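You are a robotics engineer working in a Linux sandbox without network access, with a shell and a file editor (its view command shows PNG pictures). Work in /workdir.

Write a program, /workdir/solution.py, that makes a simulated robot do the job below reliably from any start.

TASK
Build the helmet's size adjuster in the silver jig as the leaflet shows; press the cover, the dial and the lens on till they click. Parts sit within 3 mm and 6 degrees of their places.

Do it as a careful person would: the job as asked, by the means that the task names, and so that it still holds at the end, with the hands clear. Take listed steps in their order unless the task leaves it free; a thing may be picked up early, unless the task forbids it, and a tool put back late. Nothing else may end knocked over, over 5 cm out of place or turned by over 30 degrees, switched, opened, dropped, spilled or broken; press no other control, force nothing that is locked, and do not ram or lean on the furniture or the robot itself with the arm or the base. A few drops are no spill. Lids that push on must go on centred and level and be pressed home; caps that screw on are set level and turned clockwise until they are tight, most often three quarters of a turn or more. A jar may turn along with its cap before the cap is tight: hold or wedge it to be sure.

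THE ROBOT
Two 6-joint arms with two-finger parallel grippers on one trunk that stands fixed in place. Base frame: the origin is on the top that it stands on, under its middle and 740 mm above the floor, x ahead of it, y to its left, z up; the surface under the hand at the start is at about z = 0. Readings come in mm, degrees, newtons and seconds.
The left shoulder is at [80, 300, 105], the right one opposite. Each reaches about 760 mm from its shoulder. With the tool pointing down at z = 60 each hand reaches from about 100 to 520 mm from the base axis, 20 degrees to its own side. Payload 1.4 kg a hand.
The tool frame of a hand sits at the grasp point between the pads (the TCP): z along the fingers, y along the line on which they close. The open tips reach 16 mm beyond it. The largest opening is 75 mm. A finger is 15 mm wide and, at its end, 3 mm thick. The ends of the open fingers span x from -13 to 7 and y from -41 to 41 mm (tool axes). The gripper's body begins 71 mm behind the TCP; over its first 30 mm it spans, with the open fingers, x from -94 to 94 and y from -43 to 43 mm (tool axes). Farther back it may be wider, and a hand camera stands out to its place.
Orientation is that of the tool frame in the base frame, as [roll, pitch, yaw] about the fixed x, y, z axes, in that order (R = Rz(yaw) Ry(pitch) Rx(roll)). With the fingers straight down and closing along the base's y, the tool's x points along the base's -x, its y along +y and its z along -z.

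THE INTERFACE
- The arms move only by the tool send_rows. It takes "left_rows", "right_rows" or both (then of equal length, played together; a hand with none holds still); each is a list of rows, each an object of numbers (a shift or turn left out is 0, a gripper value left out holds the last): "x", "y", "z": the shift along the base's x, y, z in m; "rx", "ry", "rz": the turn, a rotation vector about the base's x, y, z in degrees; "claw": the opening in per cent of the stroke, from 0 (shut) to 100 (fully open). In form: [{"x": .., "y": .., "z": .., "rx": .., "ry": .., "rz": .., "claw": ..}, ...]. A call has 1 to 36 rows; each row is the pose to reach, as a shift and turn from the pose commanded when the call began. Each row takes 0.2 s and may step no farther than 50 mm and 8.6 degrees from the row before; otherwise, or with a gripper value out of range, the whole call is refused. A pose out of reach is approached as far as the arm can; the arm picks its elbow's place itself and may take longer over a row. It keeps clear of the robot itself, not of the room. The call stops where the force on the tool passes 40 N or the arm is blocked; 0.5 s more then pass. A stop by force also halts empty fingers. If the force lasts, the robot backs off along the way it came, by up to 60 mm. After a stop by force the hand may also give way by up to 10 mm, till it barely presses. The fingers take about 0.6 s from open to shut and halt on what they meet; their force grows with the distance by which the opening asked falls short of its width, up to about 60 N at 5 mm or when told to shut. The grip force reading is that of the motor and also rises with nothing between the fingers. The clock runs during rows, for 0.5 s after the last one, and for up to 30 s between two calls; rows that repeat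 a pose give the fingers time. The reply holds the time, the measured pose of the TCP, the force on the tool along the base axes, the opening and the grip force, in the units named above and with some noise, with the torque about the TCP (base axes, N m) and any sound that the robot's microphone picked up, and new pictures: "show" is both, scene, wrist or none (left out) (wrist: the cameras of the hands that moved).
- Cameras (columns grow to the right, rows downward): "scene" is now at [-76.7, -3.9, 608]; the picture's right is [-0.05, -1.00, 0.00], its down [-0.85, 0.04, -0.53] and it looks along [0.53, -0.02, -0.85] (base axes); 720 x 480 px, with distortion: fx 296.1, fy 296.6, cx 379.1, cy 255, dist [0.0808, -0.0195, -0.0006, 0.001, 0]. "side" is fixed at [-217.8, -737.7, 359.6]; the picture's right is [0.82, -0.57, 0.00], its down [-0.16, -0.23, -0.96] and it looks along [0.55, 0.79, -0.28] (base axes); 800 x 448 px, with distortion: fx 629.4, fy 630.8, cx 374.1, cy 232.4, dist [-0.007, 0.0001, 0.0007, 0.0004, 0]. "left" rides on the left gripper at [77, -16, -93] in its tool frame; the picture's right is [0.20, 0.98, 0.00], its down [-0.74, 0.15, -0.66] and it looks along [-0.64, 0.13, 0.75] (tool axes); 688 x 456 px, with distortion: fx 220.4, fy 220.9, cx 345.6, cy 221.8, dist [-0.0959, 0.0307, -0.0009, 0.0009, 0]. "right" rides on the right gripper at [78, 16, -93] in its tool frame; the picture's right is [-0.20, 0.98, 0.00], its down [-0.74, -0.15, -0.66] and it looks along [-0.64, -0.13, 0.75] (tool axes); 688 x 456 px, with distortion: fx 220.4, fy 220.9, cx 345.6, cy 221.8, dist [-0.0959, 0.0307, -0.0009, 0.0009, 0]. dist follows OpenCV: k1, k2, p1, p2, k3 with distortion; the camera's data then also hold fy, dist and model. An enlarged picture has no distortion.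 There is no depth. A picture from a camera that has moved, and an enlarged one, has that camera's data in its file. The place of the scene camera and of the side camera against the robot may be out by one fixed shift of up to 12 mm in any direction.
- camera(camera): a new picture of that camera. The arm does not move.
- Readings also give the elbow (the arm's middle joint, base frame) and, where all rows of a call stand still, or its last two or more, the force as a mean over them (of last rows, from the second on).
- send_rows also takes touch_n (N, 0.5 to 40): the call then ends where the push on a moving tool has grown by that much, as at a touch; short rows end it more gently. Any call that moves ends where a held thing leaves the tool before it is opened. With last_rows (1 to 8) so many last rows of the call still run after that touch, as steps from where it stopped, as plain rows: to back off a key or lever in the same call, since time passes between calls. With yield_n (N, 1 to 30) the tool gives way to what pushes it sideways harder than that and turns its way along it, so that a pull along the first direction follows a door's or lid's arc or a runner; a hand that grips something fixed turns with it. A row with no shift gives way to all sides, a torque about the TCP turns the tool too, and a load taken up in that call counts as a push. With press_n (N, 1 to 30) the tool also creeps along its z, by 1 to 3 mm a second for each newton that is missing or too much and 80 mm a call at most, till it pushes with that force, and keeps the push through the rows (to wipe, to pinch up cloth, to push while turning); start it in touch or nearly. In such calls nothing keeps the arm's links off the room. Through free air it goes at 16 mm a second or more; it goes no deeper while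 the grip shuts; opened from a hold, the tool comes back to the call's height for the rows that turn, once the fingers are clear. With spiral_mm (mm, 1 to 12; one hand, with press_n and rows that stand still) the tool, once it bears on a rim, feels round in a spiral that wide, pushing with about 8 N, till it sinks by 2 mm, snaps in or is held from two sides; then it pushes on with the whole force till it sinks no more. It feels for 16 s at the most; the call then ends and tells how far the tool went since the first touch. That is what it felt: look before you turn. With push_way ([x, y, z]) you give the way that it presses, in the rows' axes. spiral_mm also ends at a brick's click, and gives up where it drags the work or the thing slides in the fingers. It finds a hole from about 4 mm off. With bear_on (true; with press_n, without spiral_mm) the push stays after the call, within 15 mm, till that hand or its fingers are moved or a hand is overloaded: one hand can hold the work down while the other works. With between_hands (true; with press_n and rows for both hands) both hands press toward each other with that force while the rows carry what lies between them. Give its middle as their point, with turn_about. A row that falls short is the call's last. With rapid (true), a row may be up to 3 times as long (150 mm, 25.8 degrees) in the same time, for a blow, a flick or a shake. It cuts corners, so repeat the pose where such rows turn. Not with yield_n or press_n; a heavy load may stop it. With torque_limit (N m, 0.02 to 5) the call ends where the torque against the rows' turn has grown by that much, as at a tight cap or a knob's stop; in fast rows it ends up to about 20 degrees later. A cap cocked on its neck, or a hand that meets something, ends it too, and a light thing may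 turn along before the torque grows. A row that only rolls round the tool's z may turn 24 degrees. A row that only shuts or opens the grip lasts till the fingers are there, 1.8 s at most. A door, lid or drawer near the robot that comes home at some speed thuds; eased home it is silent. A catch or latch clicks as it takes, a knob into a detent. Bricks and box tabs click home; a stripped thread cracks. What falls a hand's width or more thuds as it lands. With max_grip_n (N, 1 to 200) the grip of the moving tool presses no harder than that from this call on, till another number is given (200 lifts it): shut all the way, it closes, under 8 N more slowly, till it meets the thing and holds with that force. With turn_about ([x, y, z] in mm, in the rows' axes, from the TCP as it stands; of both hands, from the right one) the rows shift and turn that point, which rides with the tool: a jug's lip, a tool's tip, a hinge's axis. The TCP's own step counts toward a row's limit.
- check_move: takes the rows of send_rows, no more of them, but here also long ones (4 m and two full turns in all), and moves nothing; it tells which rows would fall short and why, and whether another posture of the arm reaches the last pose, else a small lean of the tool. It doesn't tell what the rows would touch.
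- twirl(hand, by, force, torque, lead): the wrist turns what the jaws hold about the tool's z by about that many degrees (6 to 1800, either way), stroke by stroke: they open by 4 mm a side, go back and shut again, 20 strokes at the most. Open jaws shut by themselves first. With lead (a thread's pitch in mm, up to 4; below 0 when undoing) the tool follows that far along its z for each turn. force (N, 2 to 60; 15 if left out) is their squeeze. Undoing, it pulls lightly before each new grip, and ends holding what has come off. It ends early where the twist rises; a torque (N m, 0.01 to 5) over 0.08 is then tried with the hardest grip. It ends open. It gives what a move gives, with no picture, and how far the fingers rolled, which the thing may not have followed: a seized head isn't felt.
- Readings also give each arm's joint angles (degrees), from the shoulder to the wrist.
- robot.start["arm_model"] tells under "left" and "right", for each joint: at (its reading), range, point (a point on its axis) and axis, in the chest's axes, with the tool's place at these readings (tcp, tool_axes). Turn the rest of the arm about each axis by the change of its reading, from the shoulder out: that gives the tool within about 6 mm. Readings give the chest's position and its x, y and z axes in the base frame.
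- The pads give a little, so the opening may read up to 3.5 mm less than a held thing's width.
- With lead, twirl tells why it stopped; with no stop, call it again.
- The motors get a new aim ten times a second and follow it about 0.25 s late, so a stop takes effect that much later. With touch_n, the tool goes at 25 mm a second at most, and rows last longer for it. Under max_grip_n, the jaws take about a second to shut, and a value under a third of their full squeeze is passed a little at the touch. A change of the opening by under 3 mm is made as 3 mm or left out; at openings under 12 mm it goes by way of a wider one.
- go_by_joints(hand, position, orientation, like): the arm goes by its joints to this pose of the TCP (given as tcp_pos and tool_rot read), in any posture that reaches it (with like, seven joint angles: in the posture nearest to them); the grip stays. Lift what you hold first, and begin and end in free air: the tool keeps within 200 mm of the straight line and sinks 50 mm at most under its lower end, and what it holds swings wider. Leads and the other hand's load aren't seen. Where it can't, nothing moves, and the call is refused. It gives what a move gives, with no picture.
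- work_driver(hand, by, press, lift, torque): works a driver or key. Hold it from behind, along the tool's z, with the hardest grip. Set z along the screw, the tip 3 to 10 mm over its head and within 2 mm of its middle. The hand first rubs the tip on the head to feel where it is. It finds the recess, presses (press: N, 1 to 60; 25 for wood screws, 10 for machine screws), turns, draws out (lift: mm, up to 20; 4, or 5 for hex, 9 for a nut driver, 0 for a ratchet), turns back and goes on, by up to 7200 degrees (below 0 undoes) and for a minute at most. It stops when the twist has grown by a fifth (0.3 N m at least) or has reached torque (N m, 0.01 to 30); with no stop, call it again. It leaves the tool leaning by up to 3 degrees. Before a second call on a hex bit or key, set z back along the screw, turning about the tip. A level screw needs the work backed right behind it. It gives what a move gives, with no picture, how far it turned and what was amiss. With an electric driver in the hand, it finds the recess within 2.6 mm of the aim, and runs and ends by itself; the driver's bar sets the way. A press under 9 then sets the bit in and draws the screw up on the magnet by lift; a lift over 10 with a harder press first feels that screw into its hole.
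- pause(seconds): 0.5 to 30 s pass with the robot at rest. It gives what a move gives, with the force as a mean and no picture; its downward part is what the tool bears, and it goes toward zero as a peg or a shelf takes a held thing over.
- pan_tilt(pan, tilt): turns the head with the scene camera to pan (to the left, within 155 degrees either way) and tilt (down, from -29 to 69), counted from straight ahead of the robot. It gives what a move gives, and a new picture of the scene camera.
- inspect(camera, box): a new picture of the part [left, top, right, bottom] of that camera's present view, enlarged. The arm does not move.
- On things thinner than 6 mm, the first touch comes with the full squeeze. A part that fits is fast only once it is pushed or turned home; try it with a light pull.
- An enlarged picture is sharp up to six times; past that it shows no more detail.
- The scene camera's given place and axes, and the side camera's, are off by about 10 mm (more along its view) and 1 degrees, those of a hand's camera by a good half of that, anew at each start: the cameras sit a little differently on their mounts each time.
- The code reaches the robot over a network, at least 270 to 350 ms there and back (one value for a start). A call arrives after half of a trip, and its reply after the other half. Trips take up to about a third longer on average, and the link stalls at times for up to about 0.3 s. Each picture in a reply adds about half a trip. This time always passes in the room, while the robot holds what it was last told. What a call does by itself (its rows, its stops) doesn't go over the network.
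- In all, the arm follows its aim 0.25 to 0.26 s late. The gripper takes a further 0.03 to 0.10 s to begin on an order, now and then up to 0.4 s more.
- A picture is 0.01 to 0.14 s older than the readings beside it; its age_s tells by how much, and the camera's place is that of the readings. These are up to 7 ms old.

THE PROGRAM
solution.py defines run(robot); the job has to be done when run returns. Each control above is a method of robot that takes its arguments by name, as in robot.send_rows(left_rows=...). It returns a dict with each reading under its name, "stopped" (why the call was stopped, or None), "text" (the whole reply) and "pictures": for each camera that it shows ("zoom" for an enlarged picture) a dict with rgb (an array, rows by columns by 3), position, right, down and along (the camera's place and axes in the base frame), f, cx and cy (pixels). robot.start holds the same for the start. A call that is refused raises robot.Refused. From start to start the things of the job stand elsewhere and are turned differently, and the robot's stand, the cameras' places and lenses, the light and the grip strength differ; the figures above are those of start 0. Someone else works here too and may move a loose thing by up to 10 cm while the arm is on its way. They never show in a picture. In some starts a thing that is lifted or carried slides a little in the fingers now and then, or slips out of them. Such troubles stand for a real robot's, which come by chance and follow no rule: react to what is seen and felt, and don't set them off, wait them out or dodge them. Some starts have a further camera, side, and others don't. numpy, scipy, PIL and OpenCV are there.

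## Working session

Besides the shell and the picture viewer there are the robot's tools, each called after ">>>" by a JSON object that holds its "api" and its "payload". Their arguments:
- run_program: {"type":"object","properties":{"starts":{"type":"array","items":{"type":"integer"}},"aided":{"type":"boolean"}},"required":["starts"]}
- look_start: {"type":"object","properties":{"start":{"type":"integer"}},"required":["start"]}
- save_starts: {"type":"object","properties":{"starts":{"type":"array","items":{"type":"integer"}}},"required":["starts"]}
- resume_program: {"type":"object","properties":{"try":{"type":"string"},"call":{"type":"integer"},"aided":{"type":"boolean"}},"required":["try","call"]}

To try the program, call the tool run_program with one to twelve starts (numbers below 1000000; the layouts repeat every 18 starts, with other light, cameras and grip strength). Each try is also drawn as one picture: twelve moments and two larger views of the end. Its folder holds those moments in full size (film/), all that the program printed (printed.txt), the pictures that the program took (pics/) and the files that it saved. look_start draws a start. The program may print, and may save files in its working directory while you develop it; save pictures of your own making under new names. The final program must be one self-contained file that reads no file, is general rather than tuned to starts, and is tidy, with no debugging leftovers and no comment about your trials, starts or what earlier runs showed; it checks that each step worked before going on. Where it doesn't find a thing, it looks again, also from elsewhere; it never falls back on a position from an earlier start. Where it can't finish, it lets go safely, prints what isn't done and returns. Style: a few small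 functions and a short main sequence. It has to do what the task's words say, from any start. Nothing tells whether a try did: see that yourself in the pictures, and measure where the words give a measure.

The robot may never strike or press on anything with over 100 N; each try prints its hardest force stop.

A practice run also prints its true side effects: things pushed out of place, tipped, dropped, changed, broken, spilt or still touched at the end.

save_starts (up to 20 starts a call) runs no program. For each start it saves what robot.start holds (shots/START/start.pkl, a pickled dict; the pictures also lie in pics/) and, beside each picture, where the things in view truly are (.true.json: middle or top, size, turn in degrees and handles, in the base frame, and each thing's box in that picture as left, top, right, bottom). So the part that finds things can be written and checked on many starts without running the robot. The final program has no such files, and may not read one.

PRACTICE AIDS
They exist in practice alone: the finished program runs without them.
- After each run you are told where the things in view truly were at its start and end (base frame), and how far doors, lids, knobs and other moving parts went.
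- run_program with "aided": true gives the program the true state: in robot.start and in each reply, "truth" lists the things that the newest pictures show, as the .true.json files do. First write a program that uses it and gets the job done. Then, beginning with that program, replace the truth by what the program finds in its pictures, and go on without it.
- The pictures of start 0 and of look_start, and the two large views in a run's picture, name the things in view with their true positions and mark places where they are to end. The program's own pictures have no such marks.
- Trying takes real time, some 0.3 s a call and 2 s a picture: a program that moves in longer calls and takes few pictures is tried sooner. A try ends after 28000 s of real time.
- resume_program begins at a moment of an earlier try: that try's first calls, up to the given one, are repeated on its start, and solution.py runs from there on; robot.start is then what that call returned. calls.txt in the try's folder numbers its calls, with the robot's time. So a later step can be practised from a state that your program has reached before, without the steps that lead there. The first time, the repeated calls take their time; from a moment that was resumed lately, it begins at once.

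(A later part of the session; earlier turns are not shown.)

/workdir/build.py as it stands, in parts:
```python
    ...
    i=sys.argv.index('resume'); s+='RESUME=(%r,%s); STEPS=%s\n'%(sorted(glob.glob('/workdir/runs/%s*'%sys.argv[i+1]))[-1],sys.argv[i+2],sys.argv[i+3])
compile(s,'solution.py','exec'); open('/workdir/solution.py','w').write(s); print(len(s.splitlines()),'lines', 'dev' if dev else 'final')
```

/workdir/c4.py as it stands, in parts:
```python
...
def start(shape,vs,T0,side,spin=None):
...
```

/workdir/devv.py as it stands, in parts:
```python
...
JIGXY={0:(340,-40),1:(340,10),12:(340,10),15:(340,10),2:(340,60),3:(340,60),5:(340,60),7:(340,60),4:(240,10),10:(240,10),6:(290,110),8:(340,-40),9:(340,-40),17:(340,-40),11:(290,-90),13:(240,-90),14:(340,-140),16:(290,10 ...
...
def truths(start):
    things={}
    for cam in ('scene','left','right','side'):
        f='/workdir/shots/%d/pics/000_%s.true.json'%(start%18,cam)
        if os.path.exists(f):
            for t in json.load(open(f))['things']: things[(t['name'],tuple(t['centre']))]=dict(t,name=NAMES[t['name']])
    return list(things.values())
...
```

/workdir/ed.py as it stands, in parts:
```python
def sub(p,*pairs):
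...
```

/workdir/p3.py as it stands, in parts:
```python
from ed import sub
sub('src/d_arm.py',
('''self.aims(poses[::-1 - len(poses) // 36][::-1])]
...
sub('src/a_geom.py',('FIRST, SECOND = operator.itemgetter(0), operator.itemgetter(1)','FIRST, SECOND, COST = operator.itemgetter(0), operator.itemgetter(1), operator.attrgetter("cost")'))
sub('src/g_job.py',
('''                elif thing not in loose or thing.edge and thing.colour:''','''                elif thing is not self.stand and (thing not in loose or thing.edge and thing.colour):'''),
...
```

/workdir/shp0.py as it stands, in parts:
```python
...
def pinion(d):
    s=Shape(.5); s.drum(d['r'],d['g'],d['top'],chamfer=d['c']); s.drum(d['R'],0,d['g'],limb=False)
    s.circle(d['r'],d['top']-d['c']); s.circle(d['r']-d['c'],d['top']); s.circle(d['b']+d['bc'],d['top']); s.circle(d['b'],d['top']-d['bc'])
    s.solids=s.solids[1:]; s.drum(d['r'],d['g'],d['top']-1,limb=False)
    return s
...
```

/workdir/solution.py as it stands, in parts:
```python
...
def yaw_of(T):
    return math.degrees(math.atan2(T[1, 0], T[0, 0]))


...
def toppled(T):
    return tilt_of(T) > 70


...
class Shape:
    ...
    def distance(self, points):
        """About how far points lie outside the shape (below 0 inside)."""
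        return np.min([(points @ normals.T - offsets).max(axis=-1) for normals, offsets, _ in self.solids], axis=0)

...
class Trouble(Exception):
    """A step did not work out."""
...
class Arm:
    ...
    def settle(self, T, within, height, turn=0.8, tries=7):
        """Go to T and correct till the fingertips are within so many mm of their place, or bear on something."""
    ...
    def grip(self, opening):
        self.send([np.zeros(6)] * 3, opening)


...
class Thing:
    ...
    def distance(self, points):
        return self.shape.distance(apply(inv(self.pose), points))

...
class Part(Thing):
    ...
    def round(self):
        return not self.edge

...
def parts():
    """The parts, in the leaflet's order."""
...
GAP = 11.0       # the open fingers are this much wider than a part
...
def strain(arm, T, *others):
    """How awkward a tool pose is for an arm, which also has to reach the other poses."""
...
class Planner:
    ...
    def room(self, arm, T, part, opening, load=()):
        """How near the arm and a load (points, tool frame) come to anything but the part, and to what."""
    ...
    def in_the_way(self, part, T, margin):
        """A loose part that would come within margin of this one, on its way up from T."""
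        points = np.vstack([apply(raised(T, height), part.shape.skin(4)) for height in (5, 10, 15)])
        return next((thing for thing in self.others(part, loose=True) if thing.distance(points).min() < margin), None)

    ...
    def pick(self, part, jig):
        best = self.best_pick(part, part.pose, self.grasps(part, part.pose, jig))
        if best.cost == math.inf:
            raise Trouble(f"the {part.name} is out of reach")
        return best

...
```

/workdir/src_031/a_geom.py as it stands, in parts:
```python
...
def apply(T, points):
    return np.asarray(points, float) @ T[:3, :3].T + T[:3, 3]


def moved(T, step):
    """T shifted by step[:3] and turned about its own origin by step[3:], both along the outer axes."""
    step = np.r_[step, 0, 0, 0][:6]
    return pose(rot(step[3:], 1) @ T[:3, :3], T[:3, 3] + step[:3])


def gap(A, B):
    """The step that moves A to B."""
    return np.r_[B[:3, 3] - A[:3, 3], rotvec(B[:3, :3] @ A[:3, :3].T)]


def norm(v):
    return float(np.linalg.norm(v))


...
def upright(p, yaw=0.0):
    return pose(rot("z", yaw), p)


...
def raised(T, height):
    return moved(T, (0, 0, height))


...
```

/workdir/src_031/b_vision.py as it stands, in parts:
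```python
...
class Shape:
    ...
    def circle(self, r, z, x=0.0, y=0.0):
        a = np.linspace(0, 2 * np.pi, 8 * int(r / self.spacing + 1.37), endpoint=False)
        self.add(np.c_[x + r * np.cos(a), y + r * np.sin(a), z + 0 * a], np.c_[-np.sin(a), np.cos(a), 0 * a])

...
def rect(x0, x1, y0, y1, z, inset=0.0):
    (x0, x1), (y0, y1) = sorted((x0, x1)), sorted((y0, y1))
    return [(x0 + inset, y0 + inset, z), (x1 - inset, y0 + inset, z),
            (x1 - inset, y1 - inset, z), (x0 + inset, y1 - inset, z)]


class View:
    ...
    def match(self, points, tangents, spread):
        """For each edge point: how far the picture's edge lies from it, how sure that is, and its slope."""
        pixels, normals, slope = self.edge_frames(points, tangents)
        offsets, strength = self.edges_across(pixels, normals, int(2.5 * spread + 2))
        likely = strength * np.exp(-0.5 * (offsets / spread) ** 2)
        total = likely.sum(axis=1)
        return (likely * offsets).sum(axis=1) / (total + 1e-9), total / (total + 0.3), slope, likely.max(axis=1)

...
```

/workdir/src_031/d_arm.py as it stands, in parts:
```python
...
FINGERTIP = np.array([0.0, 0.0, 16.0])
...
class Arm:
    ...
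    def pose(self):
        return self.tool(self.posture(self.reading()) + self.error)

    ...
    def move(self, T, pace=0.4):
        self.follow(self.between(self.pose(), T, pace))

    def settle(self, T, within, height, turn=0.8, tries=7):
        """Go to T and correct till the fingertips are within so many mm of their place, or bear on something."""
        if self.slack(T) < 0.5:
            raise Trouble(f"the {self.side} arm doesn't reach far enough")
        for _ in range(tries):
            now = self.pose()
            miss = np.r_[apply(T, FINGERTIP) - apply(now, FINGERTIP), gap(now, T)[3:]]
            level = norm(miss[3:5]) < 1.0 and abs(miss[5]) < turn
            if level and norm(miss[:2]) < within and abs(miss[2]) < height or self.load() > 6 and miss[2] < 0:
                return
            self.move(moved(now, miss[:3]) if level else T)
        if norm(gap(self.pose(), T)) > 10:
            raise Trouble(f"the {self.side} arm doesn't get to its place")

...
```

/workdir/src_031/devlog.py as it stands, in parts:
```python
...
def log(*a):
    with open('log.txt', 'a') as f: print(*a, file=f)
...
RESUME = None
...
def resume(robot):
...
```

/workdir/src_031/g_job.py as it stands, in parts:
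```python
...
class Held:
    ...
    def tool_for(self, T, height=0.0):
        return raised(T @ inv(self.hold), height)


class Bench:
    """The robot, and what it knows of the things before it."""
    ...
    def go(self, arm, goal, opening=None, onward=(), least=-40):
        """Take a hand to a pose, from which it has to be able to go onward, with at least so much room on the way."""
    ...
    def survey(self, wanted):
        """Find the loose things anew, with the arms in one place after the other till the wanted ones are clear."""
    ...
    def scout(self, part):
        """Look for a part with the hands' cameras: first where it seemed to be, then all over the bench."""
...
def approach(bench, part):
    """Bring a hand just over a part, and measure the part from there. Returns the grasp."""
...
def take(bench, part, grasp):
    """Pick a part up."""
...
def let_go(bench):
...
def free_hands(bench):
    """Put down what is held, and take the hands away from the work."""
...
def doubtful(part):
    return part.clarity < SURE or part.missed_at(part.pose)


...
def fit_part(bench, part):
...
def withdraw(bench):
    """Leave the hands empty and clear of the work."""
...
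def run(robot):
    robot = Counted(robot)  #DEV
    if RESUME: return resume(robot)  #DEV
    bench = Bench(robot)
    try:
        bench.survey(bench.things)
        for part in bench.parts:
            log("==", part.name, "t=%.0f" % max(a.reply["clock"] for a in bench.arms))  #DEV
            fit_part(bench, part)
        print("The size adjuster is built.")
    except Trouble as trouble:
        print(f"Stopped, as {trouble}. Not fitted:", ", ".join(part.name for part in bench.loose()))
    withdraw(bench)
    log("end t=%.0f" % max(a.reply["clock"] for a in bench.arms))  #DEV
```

```bash
cd /workdir && cat > t47.py <<'E'
import glob,re,sys,numpy as np
rows=[]
for run in sorted(f for p in sys.argv[1:] for f in glob.glob('runs/%s*'%p)):
    try: L=open(run+'/trace.txt').read().splitlines()
    except: continue
    for l in L:
        if '{' in l: continue
        m=re.match(r'(\d+) (\w) (\d+) ask \[(.*?)\] went \[(.*?)\] at \[(.*?)\] F \[(.*?)\] M \[(.*?)\] J \[(.*?)\]',l)
        f=lambda s:np.array([float(x) for x in s.replace(',',' ').split()])
        ask,went,at,F,J=f(m[4]),f(m[5]),f(m[6]),f(m[7]),f(m[9])
        if int(m[3])<=3 and np.abs(ask).max()>0: rows.append((run,int(m[1]),ask,went,at,F,J,int(m[3])))
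print(len(rows))
for lo,hi in (30,40),(40,45),(45,50),(50,60),(60,70),(70,90),(90,120),(120,170):
    r=[x for x in rows if lo<=x[6][3]<hi]
    if not r: continue
    e=np.array([x[3][2]-x[2][2] for x in r]); a=np.array([x[2][2] for x in r]); over=e*np.sign(a)
    exy=np.array([np.linalg.norm(x[3][:2]-x[2][:2]) for x in r])
    print(lo,hi,len(r),'z overshoot mean %.1f  p90 %.1f p99 %.1f max %.1f'%(over.mean(),*np.percentile(over,[90,99,100])),'| xy err p50 %.1f p90 %.1f max %.1f'%tuple(np.percentile(exy,[50,90,100])))
big=sorted(rows,key=lambda x:-(x[3][2]-x[2][2])*np.sign(x[2][2]))[:25]
for x in big: print(x[0][5:],x[1],x[7],'ask',x[2][:3],'went',x[3][:3],'at',x[4],'elbow',x[6][3],'F',x[5])
E
python t47.py 024 025 030 031
```

```text
12006
30 40 11 z overshoot mean 0.6  p90 4.7 p99 4.9 max 4.9 | xy err p50 1.2 p90 1.9 max 2.2
40 45 34 z overshoot mean 0.9  p90 4.4 p99 11.0 max 12.3 | xy err p50 0.9 p90 2.4 max 3.5
45 50 83 z overshoot mean -0.6  p90 2.9 p99 6.7 max 9.3 | xy err p50 0.9 p90 1.9 max 2.9
50 60 595 z overshoot mean -0.4  p90 3.0 p99 5.9 max 7.9 | xy err p50 0.9 p90 1.9 max 3.3
60 70 2004 z overshoot mean -1.0  p90 1.9 p99 5.2 max 7.9 | xy err p50 0.8 p90 1.8 max 4.4
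70 90 4835 z overshoot mean -2.0  p90 1.1 p99 3.6 max 5.6 | xy err p50 0.6 p90 1.5 max 7.6
90 120 3483 z overshoot mean -1.7  p90 0.7 p99 2.5 max 5.3 | xy err p50 0.7 p90 1.5 max 5.7
120 170 960 z overshoot mean -1.0  p90 0.7 p99 1.7 max 2.6 | xy err p50 0.7 p90 1.6 max 11.8
031_start120 84 2 ask [1.5 1.9 9.3] went [ 3.3  4.9 21.6] at [344.4  81.1  80.5] elbow 40.2 F [-1.8 -1.3 -0.5]
031_start120 83 2 ask [-1.3 -3.1 -3.3] went [ -2.6  -4.7 -12.6] at [341.1  76.2  58.9] elbow 46.3 F [-3.  -3.9 -2.9]
030_start102 81 2 ask [2.5 1.5 2.4] went [ 3.4  3.9 10.7] at [342.2  83.3  78.3] elbow 41.4 F [-0.9 -1.9 -0.6]
031_start115 294 2 ask [-0.5 -2.8 -8.6] went [ -2.4  -3.9 -16.5] at [337.   59.5  63.8] elbow 64.5 F [1.9 1.3 0. ]
025_start209 107 2 ask [ 7.3  4.4 -2.7] went [  5.3   2.4 -10.6] at [180.2 158.8  53.9] elbow 57.1 F [-0.2  0.9 -0.5]
031_start120 478 3 ask [ -4.8  -4.1 -24.4] went [ -7.5  -4.6 -32.2] at [ 476.1 -323.    20.8] elbow 66.2 F [3.1 0.7 0.9]
024_start85 27 2 ask [-1.   2.  -1.4] went [-1.3  3.5 -8.6] at [249.4 -81.7  47.5] elbow 51.5 F [ 0.6 -1.6  0.6]
031_start120 229 3 ask [  0.6  13.5 -22.1] went [  0.5  13.8 -29.2] at [588.4 249.1  24.4] elbow 54.2 F [ 2.9 -0.6  1. ]
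024_start191 91 2 ask [ 0.9  2.6 -1.8] went [ 1.7  4.7 -8.6] at [ 162.1 -163.    34.2] elbow 56.6 F [-0.1  1.9 -0.1]
024_start77 366 2 ask [2.7 1.7 2.8] went [3.6 3.1 9.4] at [334.9  73.3  76.1] elbow 62.9 F [-1.6 -1.3 -0.3]
025_start110 61 3 ask [-10.1  12.7 -10.4] went [-10.3  12.  -16.9] at [434.5 348.6  47.3] elbow 66.3 F [1.8 0.1 0.3]
024_start137 28 2 ask [-2.4  0.5 -5.5] went [ -4.6   2.3 -11.9] at [519.5 206.8  36.3] elbow 55.6 F [-2.6  0.1 -1. ]
025_start90 192 2 ask [ 0.4  1.2 -1.7] went [-0.3  2.4 -8. ] at [447.7  21.9  38.2] elbow 62.2 F [ 0.9 -0.7 -0.1]
025_start108 143 3 ask [ -2.7   4.7 -21.2] went [ -5.5   5.1 -27.4] at [444.3  20.4  37.9] elbow 61.0 F [ 0.6 -1.1  0.4]
031_start120 81 2 ask [-1.6  2.2 -7.2] went [ -2.    0.4 -13.3] at [342.   76.   62.1] elbow 46.2 F [-3.8 -6.3 -2. ]
025_start96 255 2 ask [ 0.4 -2.2 -7.9] went [ -0.4  -2.3 -14. ] at [285.7 117.1  68.5] elbow 56.0 F [1.  1.4 0.7]
025_start92 61 3 ask [-11.4   9.1  -9.9] went [-12.4   7.8 -15.9] at [434.3 345.8  47.3] elbow 66.1 F [-0.2 -0.1 -0.4]
031_start109 401 2 ask [-1.1 -2.2 -5.7] went [ -2.8  -3.5 -11.7] at [332.1  19.2  62.9] elbow 68.0 F [ 0.7 -1.3  0.2]
025_start227 24 3 ask [ -4.5  -2.3 -25.4] went [ -5.7  -0.8 -31.3] at [521.  207.4  36.4] elbow 55.3 F [ 7.5 -0.8  0.8]
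030_start91 409 2 ask [0.2 0.6 7.3] went [ 1.7  1.7 13.2] at [340.   19.7  88.1] elbow 64.6 F [-1.  -1.7  0.2]
025_start209 15 3 ask [ -1.4   2.4 -20.1] went [ -4.4   3.1 -26. ] at [519.3 208.2  37.2] elbow 54.7 F [ 2.3  0.2 -0.2]
024_start137 24 3 ask [ -2.7  -3.7 -19.2] went [ -4.9  -3.7 -25. ] at [519.5 204.9  36.9] elbow 55.7 F [0.5 0.  0.4]
024_start173 241 3 ask [  3.   -2.3 -18.5] went [  1.9  -5.4 -24.3] at [151.7 139.8  30.1] elbow 53.0 F [1.4 8.2 0.6]
024_start191 15 3 ask [ -2.3  -1.4 -20.2] went [ -4.9  -0.8 -26. ] at [520.  206.9  36.9] elbow 52.9 F [ 2.2 -0.7  0.5]
025_start110 411 2 ask [-3.4 -1.8 -0.7] went [-4.3 -2.7 -6.5] at [337.4  51.2  65.4] elbow 65.0 F [0.8 1.5 0.7]
```

```bash
cd /workdir && grep -h TROUBLE runs/0{17,18,19,20,21,22,23,24,25,30,31}_*/log.txt 2>/dev/null | sed -E 's/the (housing|left band|right band|pinion|cover|ratchet ring|spacer|dial|lamp board|lens)/X/' | sort | uniq -c | sort -rn; ls -d runs/0{17,18,19,20,21,22,23,24,25,30,31}_* | wc -l; grep -l -E "isn't held|turned in the|was stopped" runs/0{14,15,16,17,18,19,20,21,22,23,24,25,30,31}_*/log.txt
```

```text
     26 TROUBLE X isn't where it seemed to be
     18 TROUBLE the fingers don't get round X
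     14 TROUBLE the right arm doesn't get to its place
      9 TROUBLE X isn't to be seen
      4 TROUBLE X isn't where it was
      4 TROUBLE X has turned in the fingers
      3 TROUBLE X is out of reach
      1 TROUBLE the right arm was stopped (stopped in row 2 (right hand): the force on the tool passed its limit at 40 N (the readings are from after the stop); the commanded pose is now the measured one)
      1 TROUBLE the right arm was stopped (stopped in row 2 (right hand): the arm was blocked; the commanded pose is now the measured one)
      1 TROUBLE the left arm was stopped (stopped in row 5 (left hand): the held thing left the tool; the commanded pose is now the measured one)
88
runs/014_start43/log.txt
runs/017_start56/log.txt
runs/017_start62/log.txt
runs/022_start74/log.txt
runs/022_start83/log.txt
runs/025_start110/log.txt
runs/025_start92/log.txt
```

```bash
cd /workdir && python - <<'E'
from ed import sub
sub('src/d_arm.py',
('''        for _ in range(tries):
            now = self.pose()
            miss = np.r_[apply(T, FINGERTIP) - apply(now, FINGERTIP), gap(now, T)[3:]]
''','''        miss = np.zeros(6)
        for _ in range(tries):
            now, before = self.pose(), miss
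            miss = np.r_[apply(T, FINGERTIP) - apply(now, FINGERTIP), gap(now, T)[3:]]
'''),
('''            self.move(moved(now, miss[:3]) if level else T)
''','''            overshot = miss[2] * before[2] < 0 and abs(miss[2]) > max(3, abs(before[2]) / 2)
            self.move(raised(moved(now, miss[:3]) if level else T, -0.5 * miss[2] * overshot))
'''))
E
cat > t48.py <<'E'
from devv import *
ims=[]
for k in range(18):
    im=np.full((330,560,3),235,np.uint8)
    P=lambda p:(int(280-p[1]*.5),int(325-p[0]*.5))
    def box(c,hx,hy,yaw,col,fill=-1):
        pts=apply(upright((c[0],c[1],0),yaw),rect(-hx,hx,-hy,hy,0)); cv2.fillPoly(im,[np.int32([P(p) for p in pts])],col) if fill<0 else cv2.polylines(im,[np.int32([P(p) for p in pts])],True,col,1)
    jx,jy=JIGXY[k]
    box((jx,jy),145,40,90,(200,200,200)); box((jx+81,jy+280),85,57,90,(190,160,140)); box((jx+65,jy-280),89,24,90,(190,160,140))
    for s in (-1,1): box((60,300*s),100,35,90,(90,90,90))
    cv2.circle(im,P((0,0)),27,(90,90,90),-1)
    for t in truths(k):
        c=t['centre']; c=np.array(c)*(1000 if abs(c[0])<2 else 1); n=t['name']; yaw=t.get('turn',t.get('turned',t.get('yaw',0)))
        if n=='band': box(c,75,12,yaw,(0,0,0),1)
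        elif n=='housing': box(c,38,16,yaw,(40,40,40))
        elif n=='cover': box(c,38,19,yaw,(200,130,30))
        elif n=='leaflet': box(c,209,95,yaw,(120,120,120),1)
        else: cv2.circle(im,P(c),dict(pinion=4,ring=6,spacer=5,board=5,dial=9,lens=7)[n],dict(pinion=(0,0,0),ring=(0,140,255),spacer=(0,200,200),board=(0,160,0),dial=(200,0,150),lens=(0,0,255))[n],-1)
    cv2.putText(im,str(k),(5,20),0,.7,(0,0,0),2); ims.append(cv2.copyMakeBorder(im,1,1,1,1,0))
print(truths(0)[0])
ims+= [ims[0]*0]*0
cv2.imwrite('v/a.png',np.vstack([np.hstack(ims[i:i+3]) for i in range(0,18,3)]))
E
python t48.py
```

```text
{'name': 'housing', 'centre': [345.0, 199.0, 13.0], 'size': [76.0, 32.0, 26.0], 'yaw': 91.0, 'tilt': 0, 'foot_top_z': [0.0, 26.0], 'box': [317, 247, 354, 269]}
```

View /workdir/v/a.png

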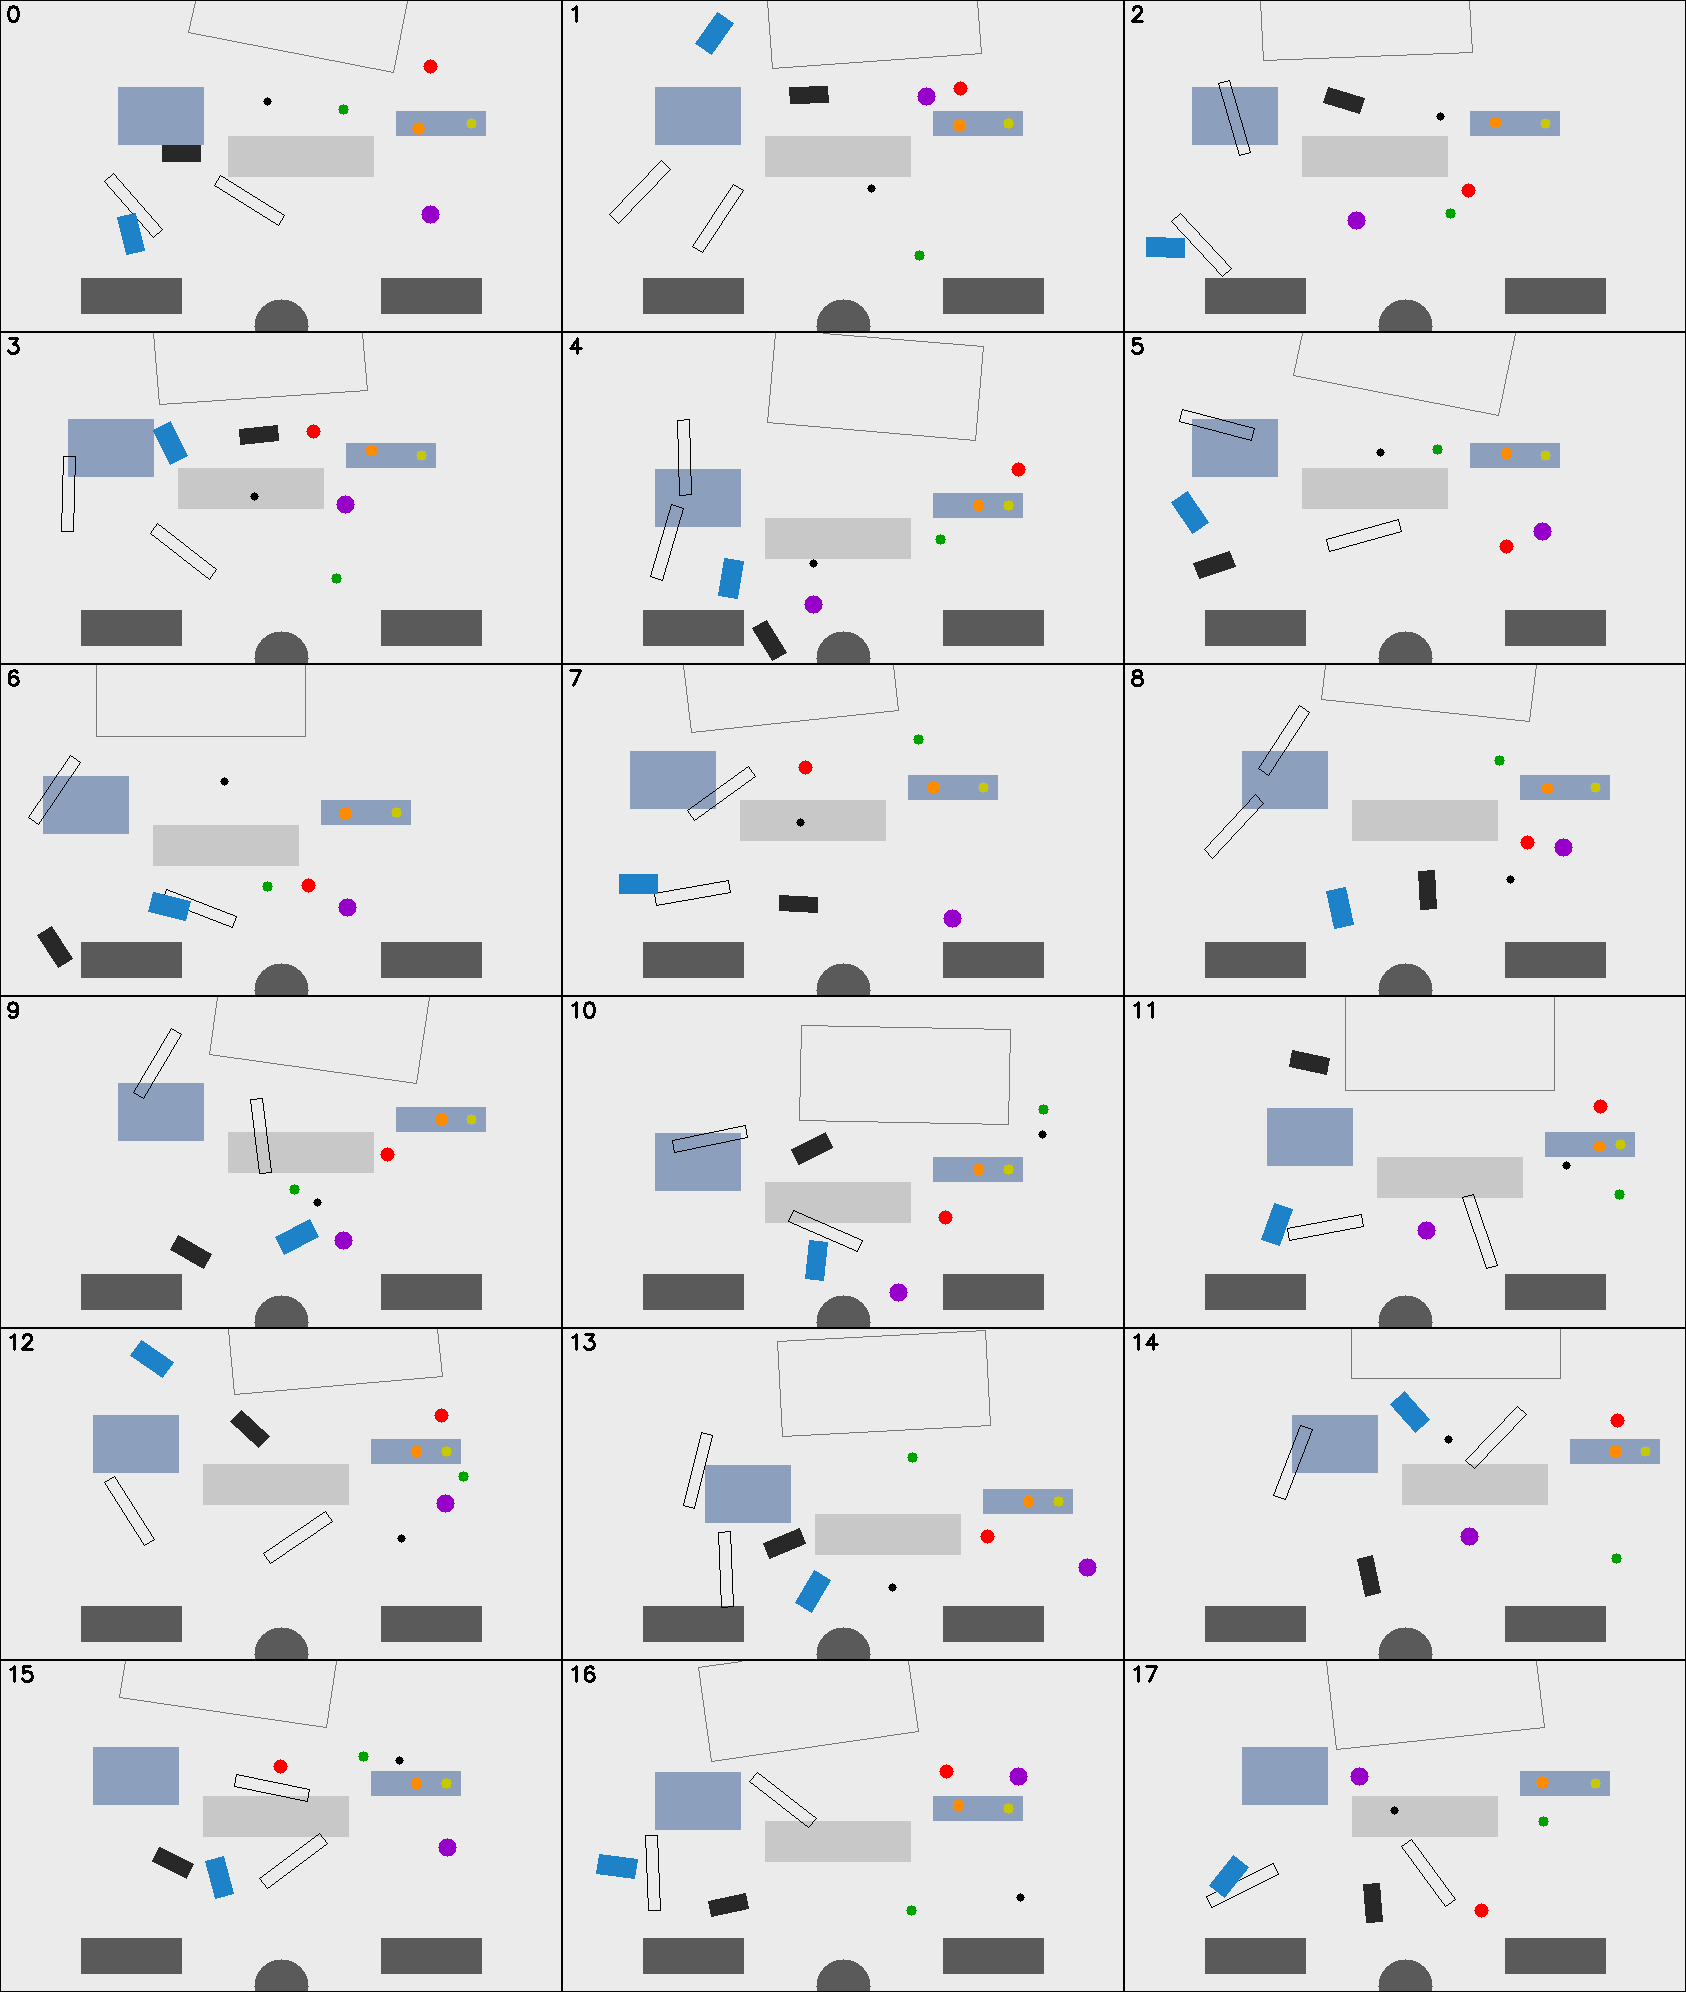

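```bash
cd /workdir && cat >> src/devlog.py <<'E'
SHUFFLE = None
def shuffle(robot):
    bench = Bench(robot)
    bench.survey(bench.things)
    rng = np.random.default_rng(int(abs(robot.start['left_tcp_pos'][0] * 1000 + robot.start['right_tcp_pos'][1] * 70)))
    jig, pl = bench.jig.pose[:2, 3], bench.planner
    for part in [bench.parts[k] for k in SHUFFLE]:
        try:
            if doubtful(part) or toppled(part.pose): bench.scout(part)
            if toppled(part.pose) or pl.in_the_way(part, part.pose, 0) or pl.pick(part, bench.jig.pose).blocker: continue
            held = take(bench, part, approach(bench, part)); arm = held.arm
            skin = part.shape.skin(3)
            for _ in range(20000):
                xy = jig + (rng.uniform((-180, -450), (150, 60)) if part.round else rng.uniform((-180, -110), (180, 380)))
                goal = upright((*xy, 14.5), rng.uniform(0, 360)); T = held.tool_for(goal)
                others = [t for t in pl.others(part) if t is not bench.stand and t is not bench.leaflet]
                low = min(t.distance(apply(raised(goal, -12.5), skin)).min() for t in others)
                if low > -1 or xy[0] < 130: continue
                if part.round and abs(min(t.distance(np.array([*xy, 2.0])) for t in others) - 1.5) > 3.4: continue
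                if min(t.distance(apply(goal, skin)).min() for t in pl.others(part)) < 0.5: continue
                if strain(arm, T, raised(T, 30)) < 30 and pl.room(arm, T, part, part.grip[2] + GAP)[0] > 3: break
            else: raise Trouble('no place')
            log('SHUFFLE', part.name, goal[:3, 3], round(yaw_of(goal)))
            bench.go(arm, raised(T, 25)); arm.settle(T, 1, 1.5, 3)
            part.pose = raised(goal, -8); let_go(bench)
        except Trouble as t:
            log('shuffle trouble', t); free_hands(bench); bench.survey([part])
    withdraw(bench)
    fresh = Bench(robot)
    for a, b in zip(fresh.arms, bench.arms): a.reply = b.reply
    log('SHUFFLED')
    try:
        fresh.survey(fresh.things)
        for part in fresh.parts[:4]:
            log('==', part.name); fit_part(fresh, part)
        print('Done up to the pinion.')
    except Trouble as t: print('Stopped', t)
    withdraw(fresh)
E
python - <<'E'
from ed import sub
sub('src/g_job.py',('''    if RESUME: return resume(robot)  #DEV
''','''    if RESUME: return resume(robot)  #DEV
    if SHUFFLE: return shuffle(robot)  #DEV
'''))
sub('build.py',("compile(s,","if 'shuffle' in sys.argv: s+='SHUFFLE=%s\\n'%sys.argv[sys.argv.index('shuffle')+1]\ncompile(s,"))
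E
python build.py shuffle "[1,2,3]"; tail -3 solution.py
```

```text
1823 lines dev
    except Trouble as t: print('Stopped', t)
    withdraw(fresh)
SHUFFLE=[1,2,3]
```

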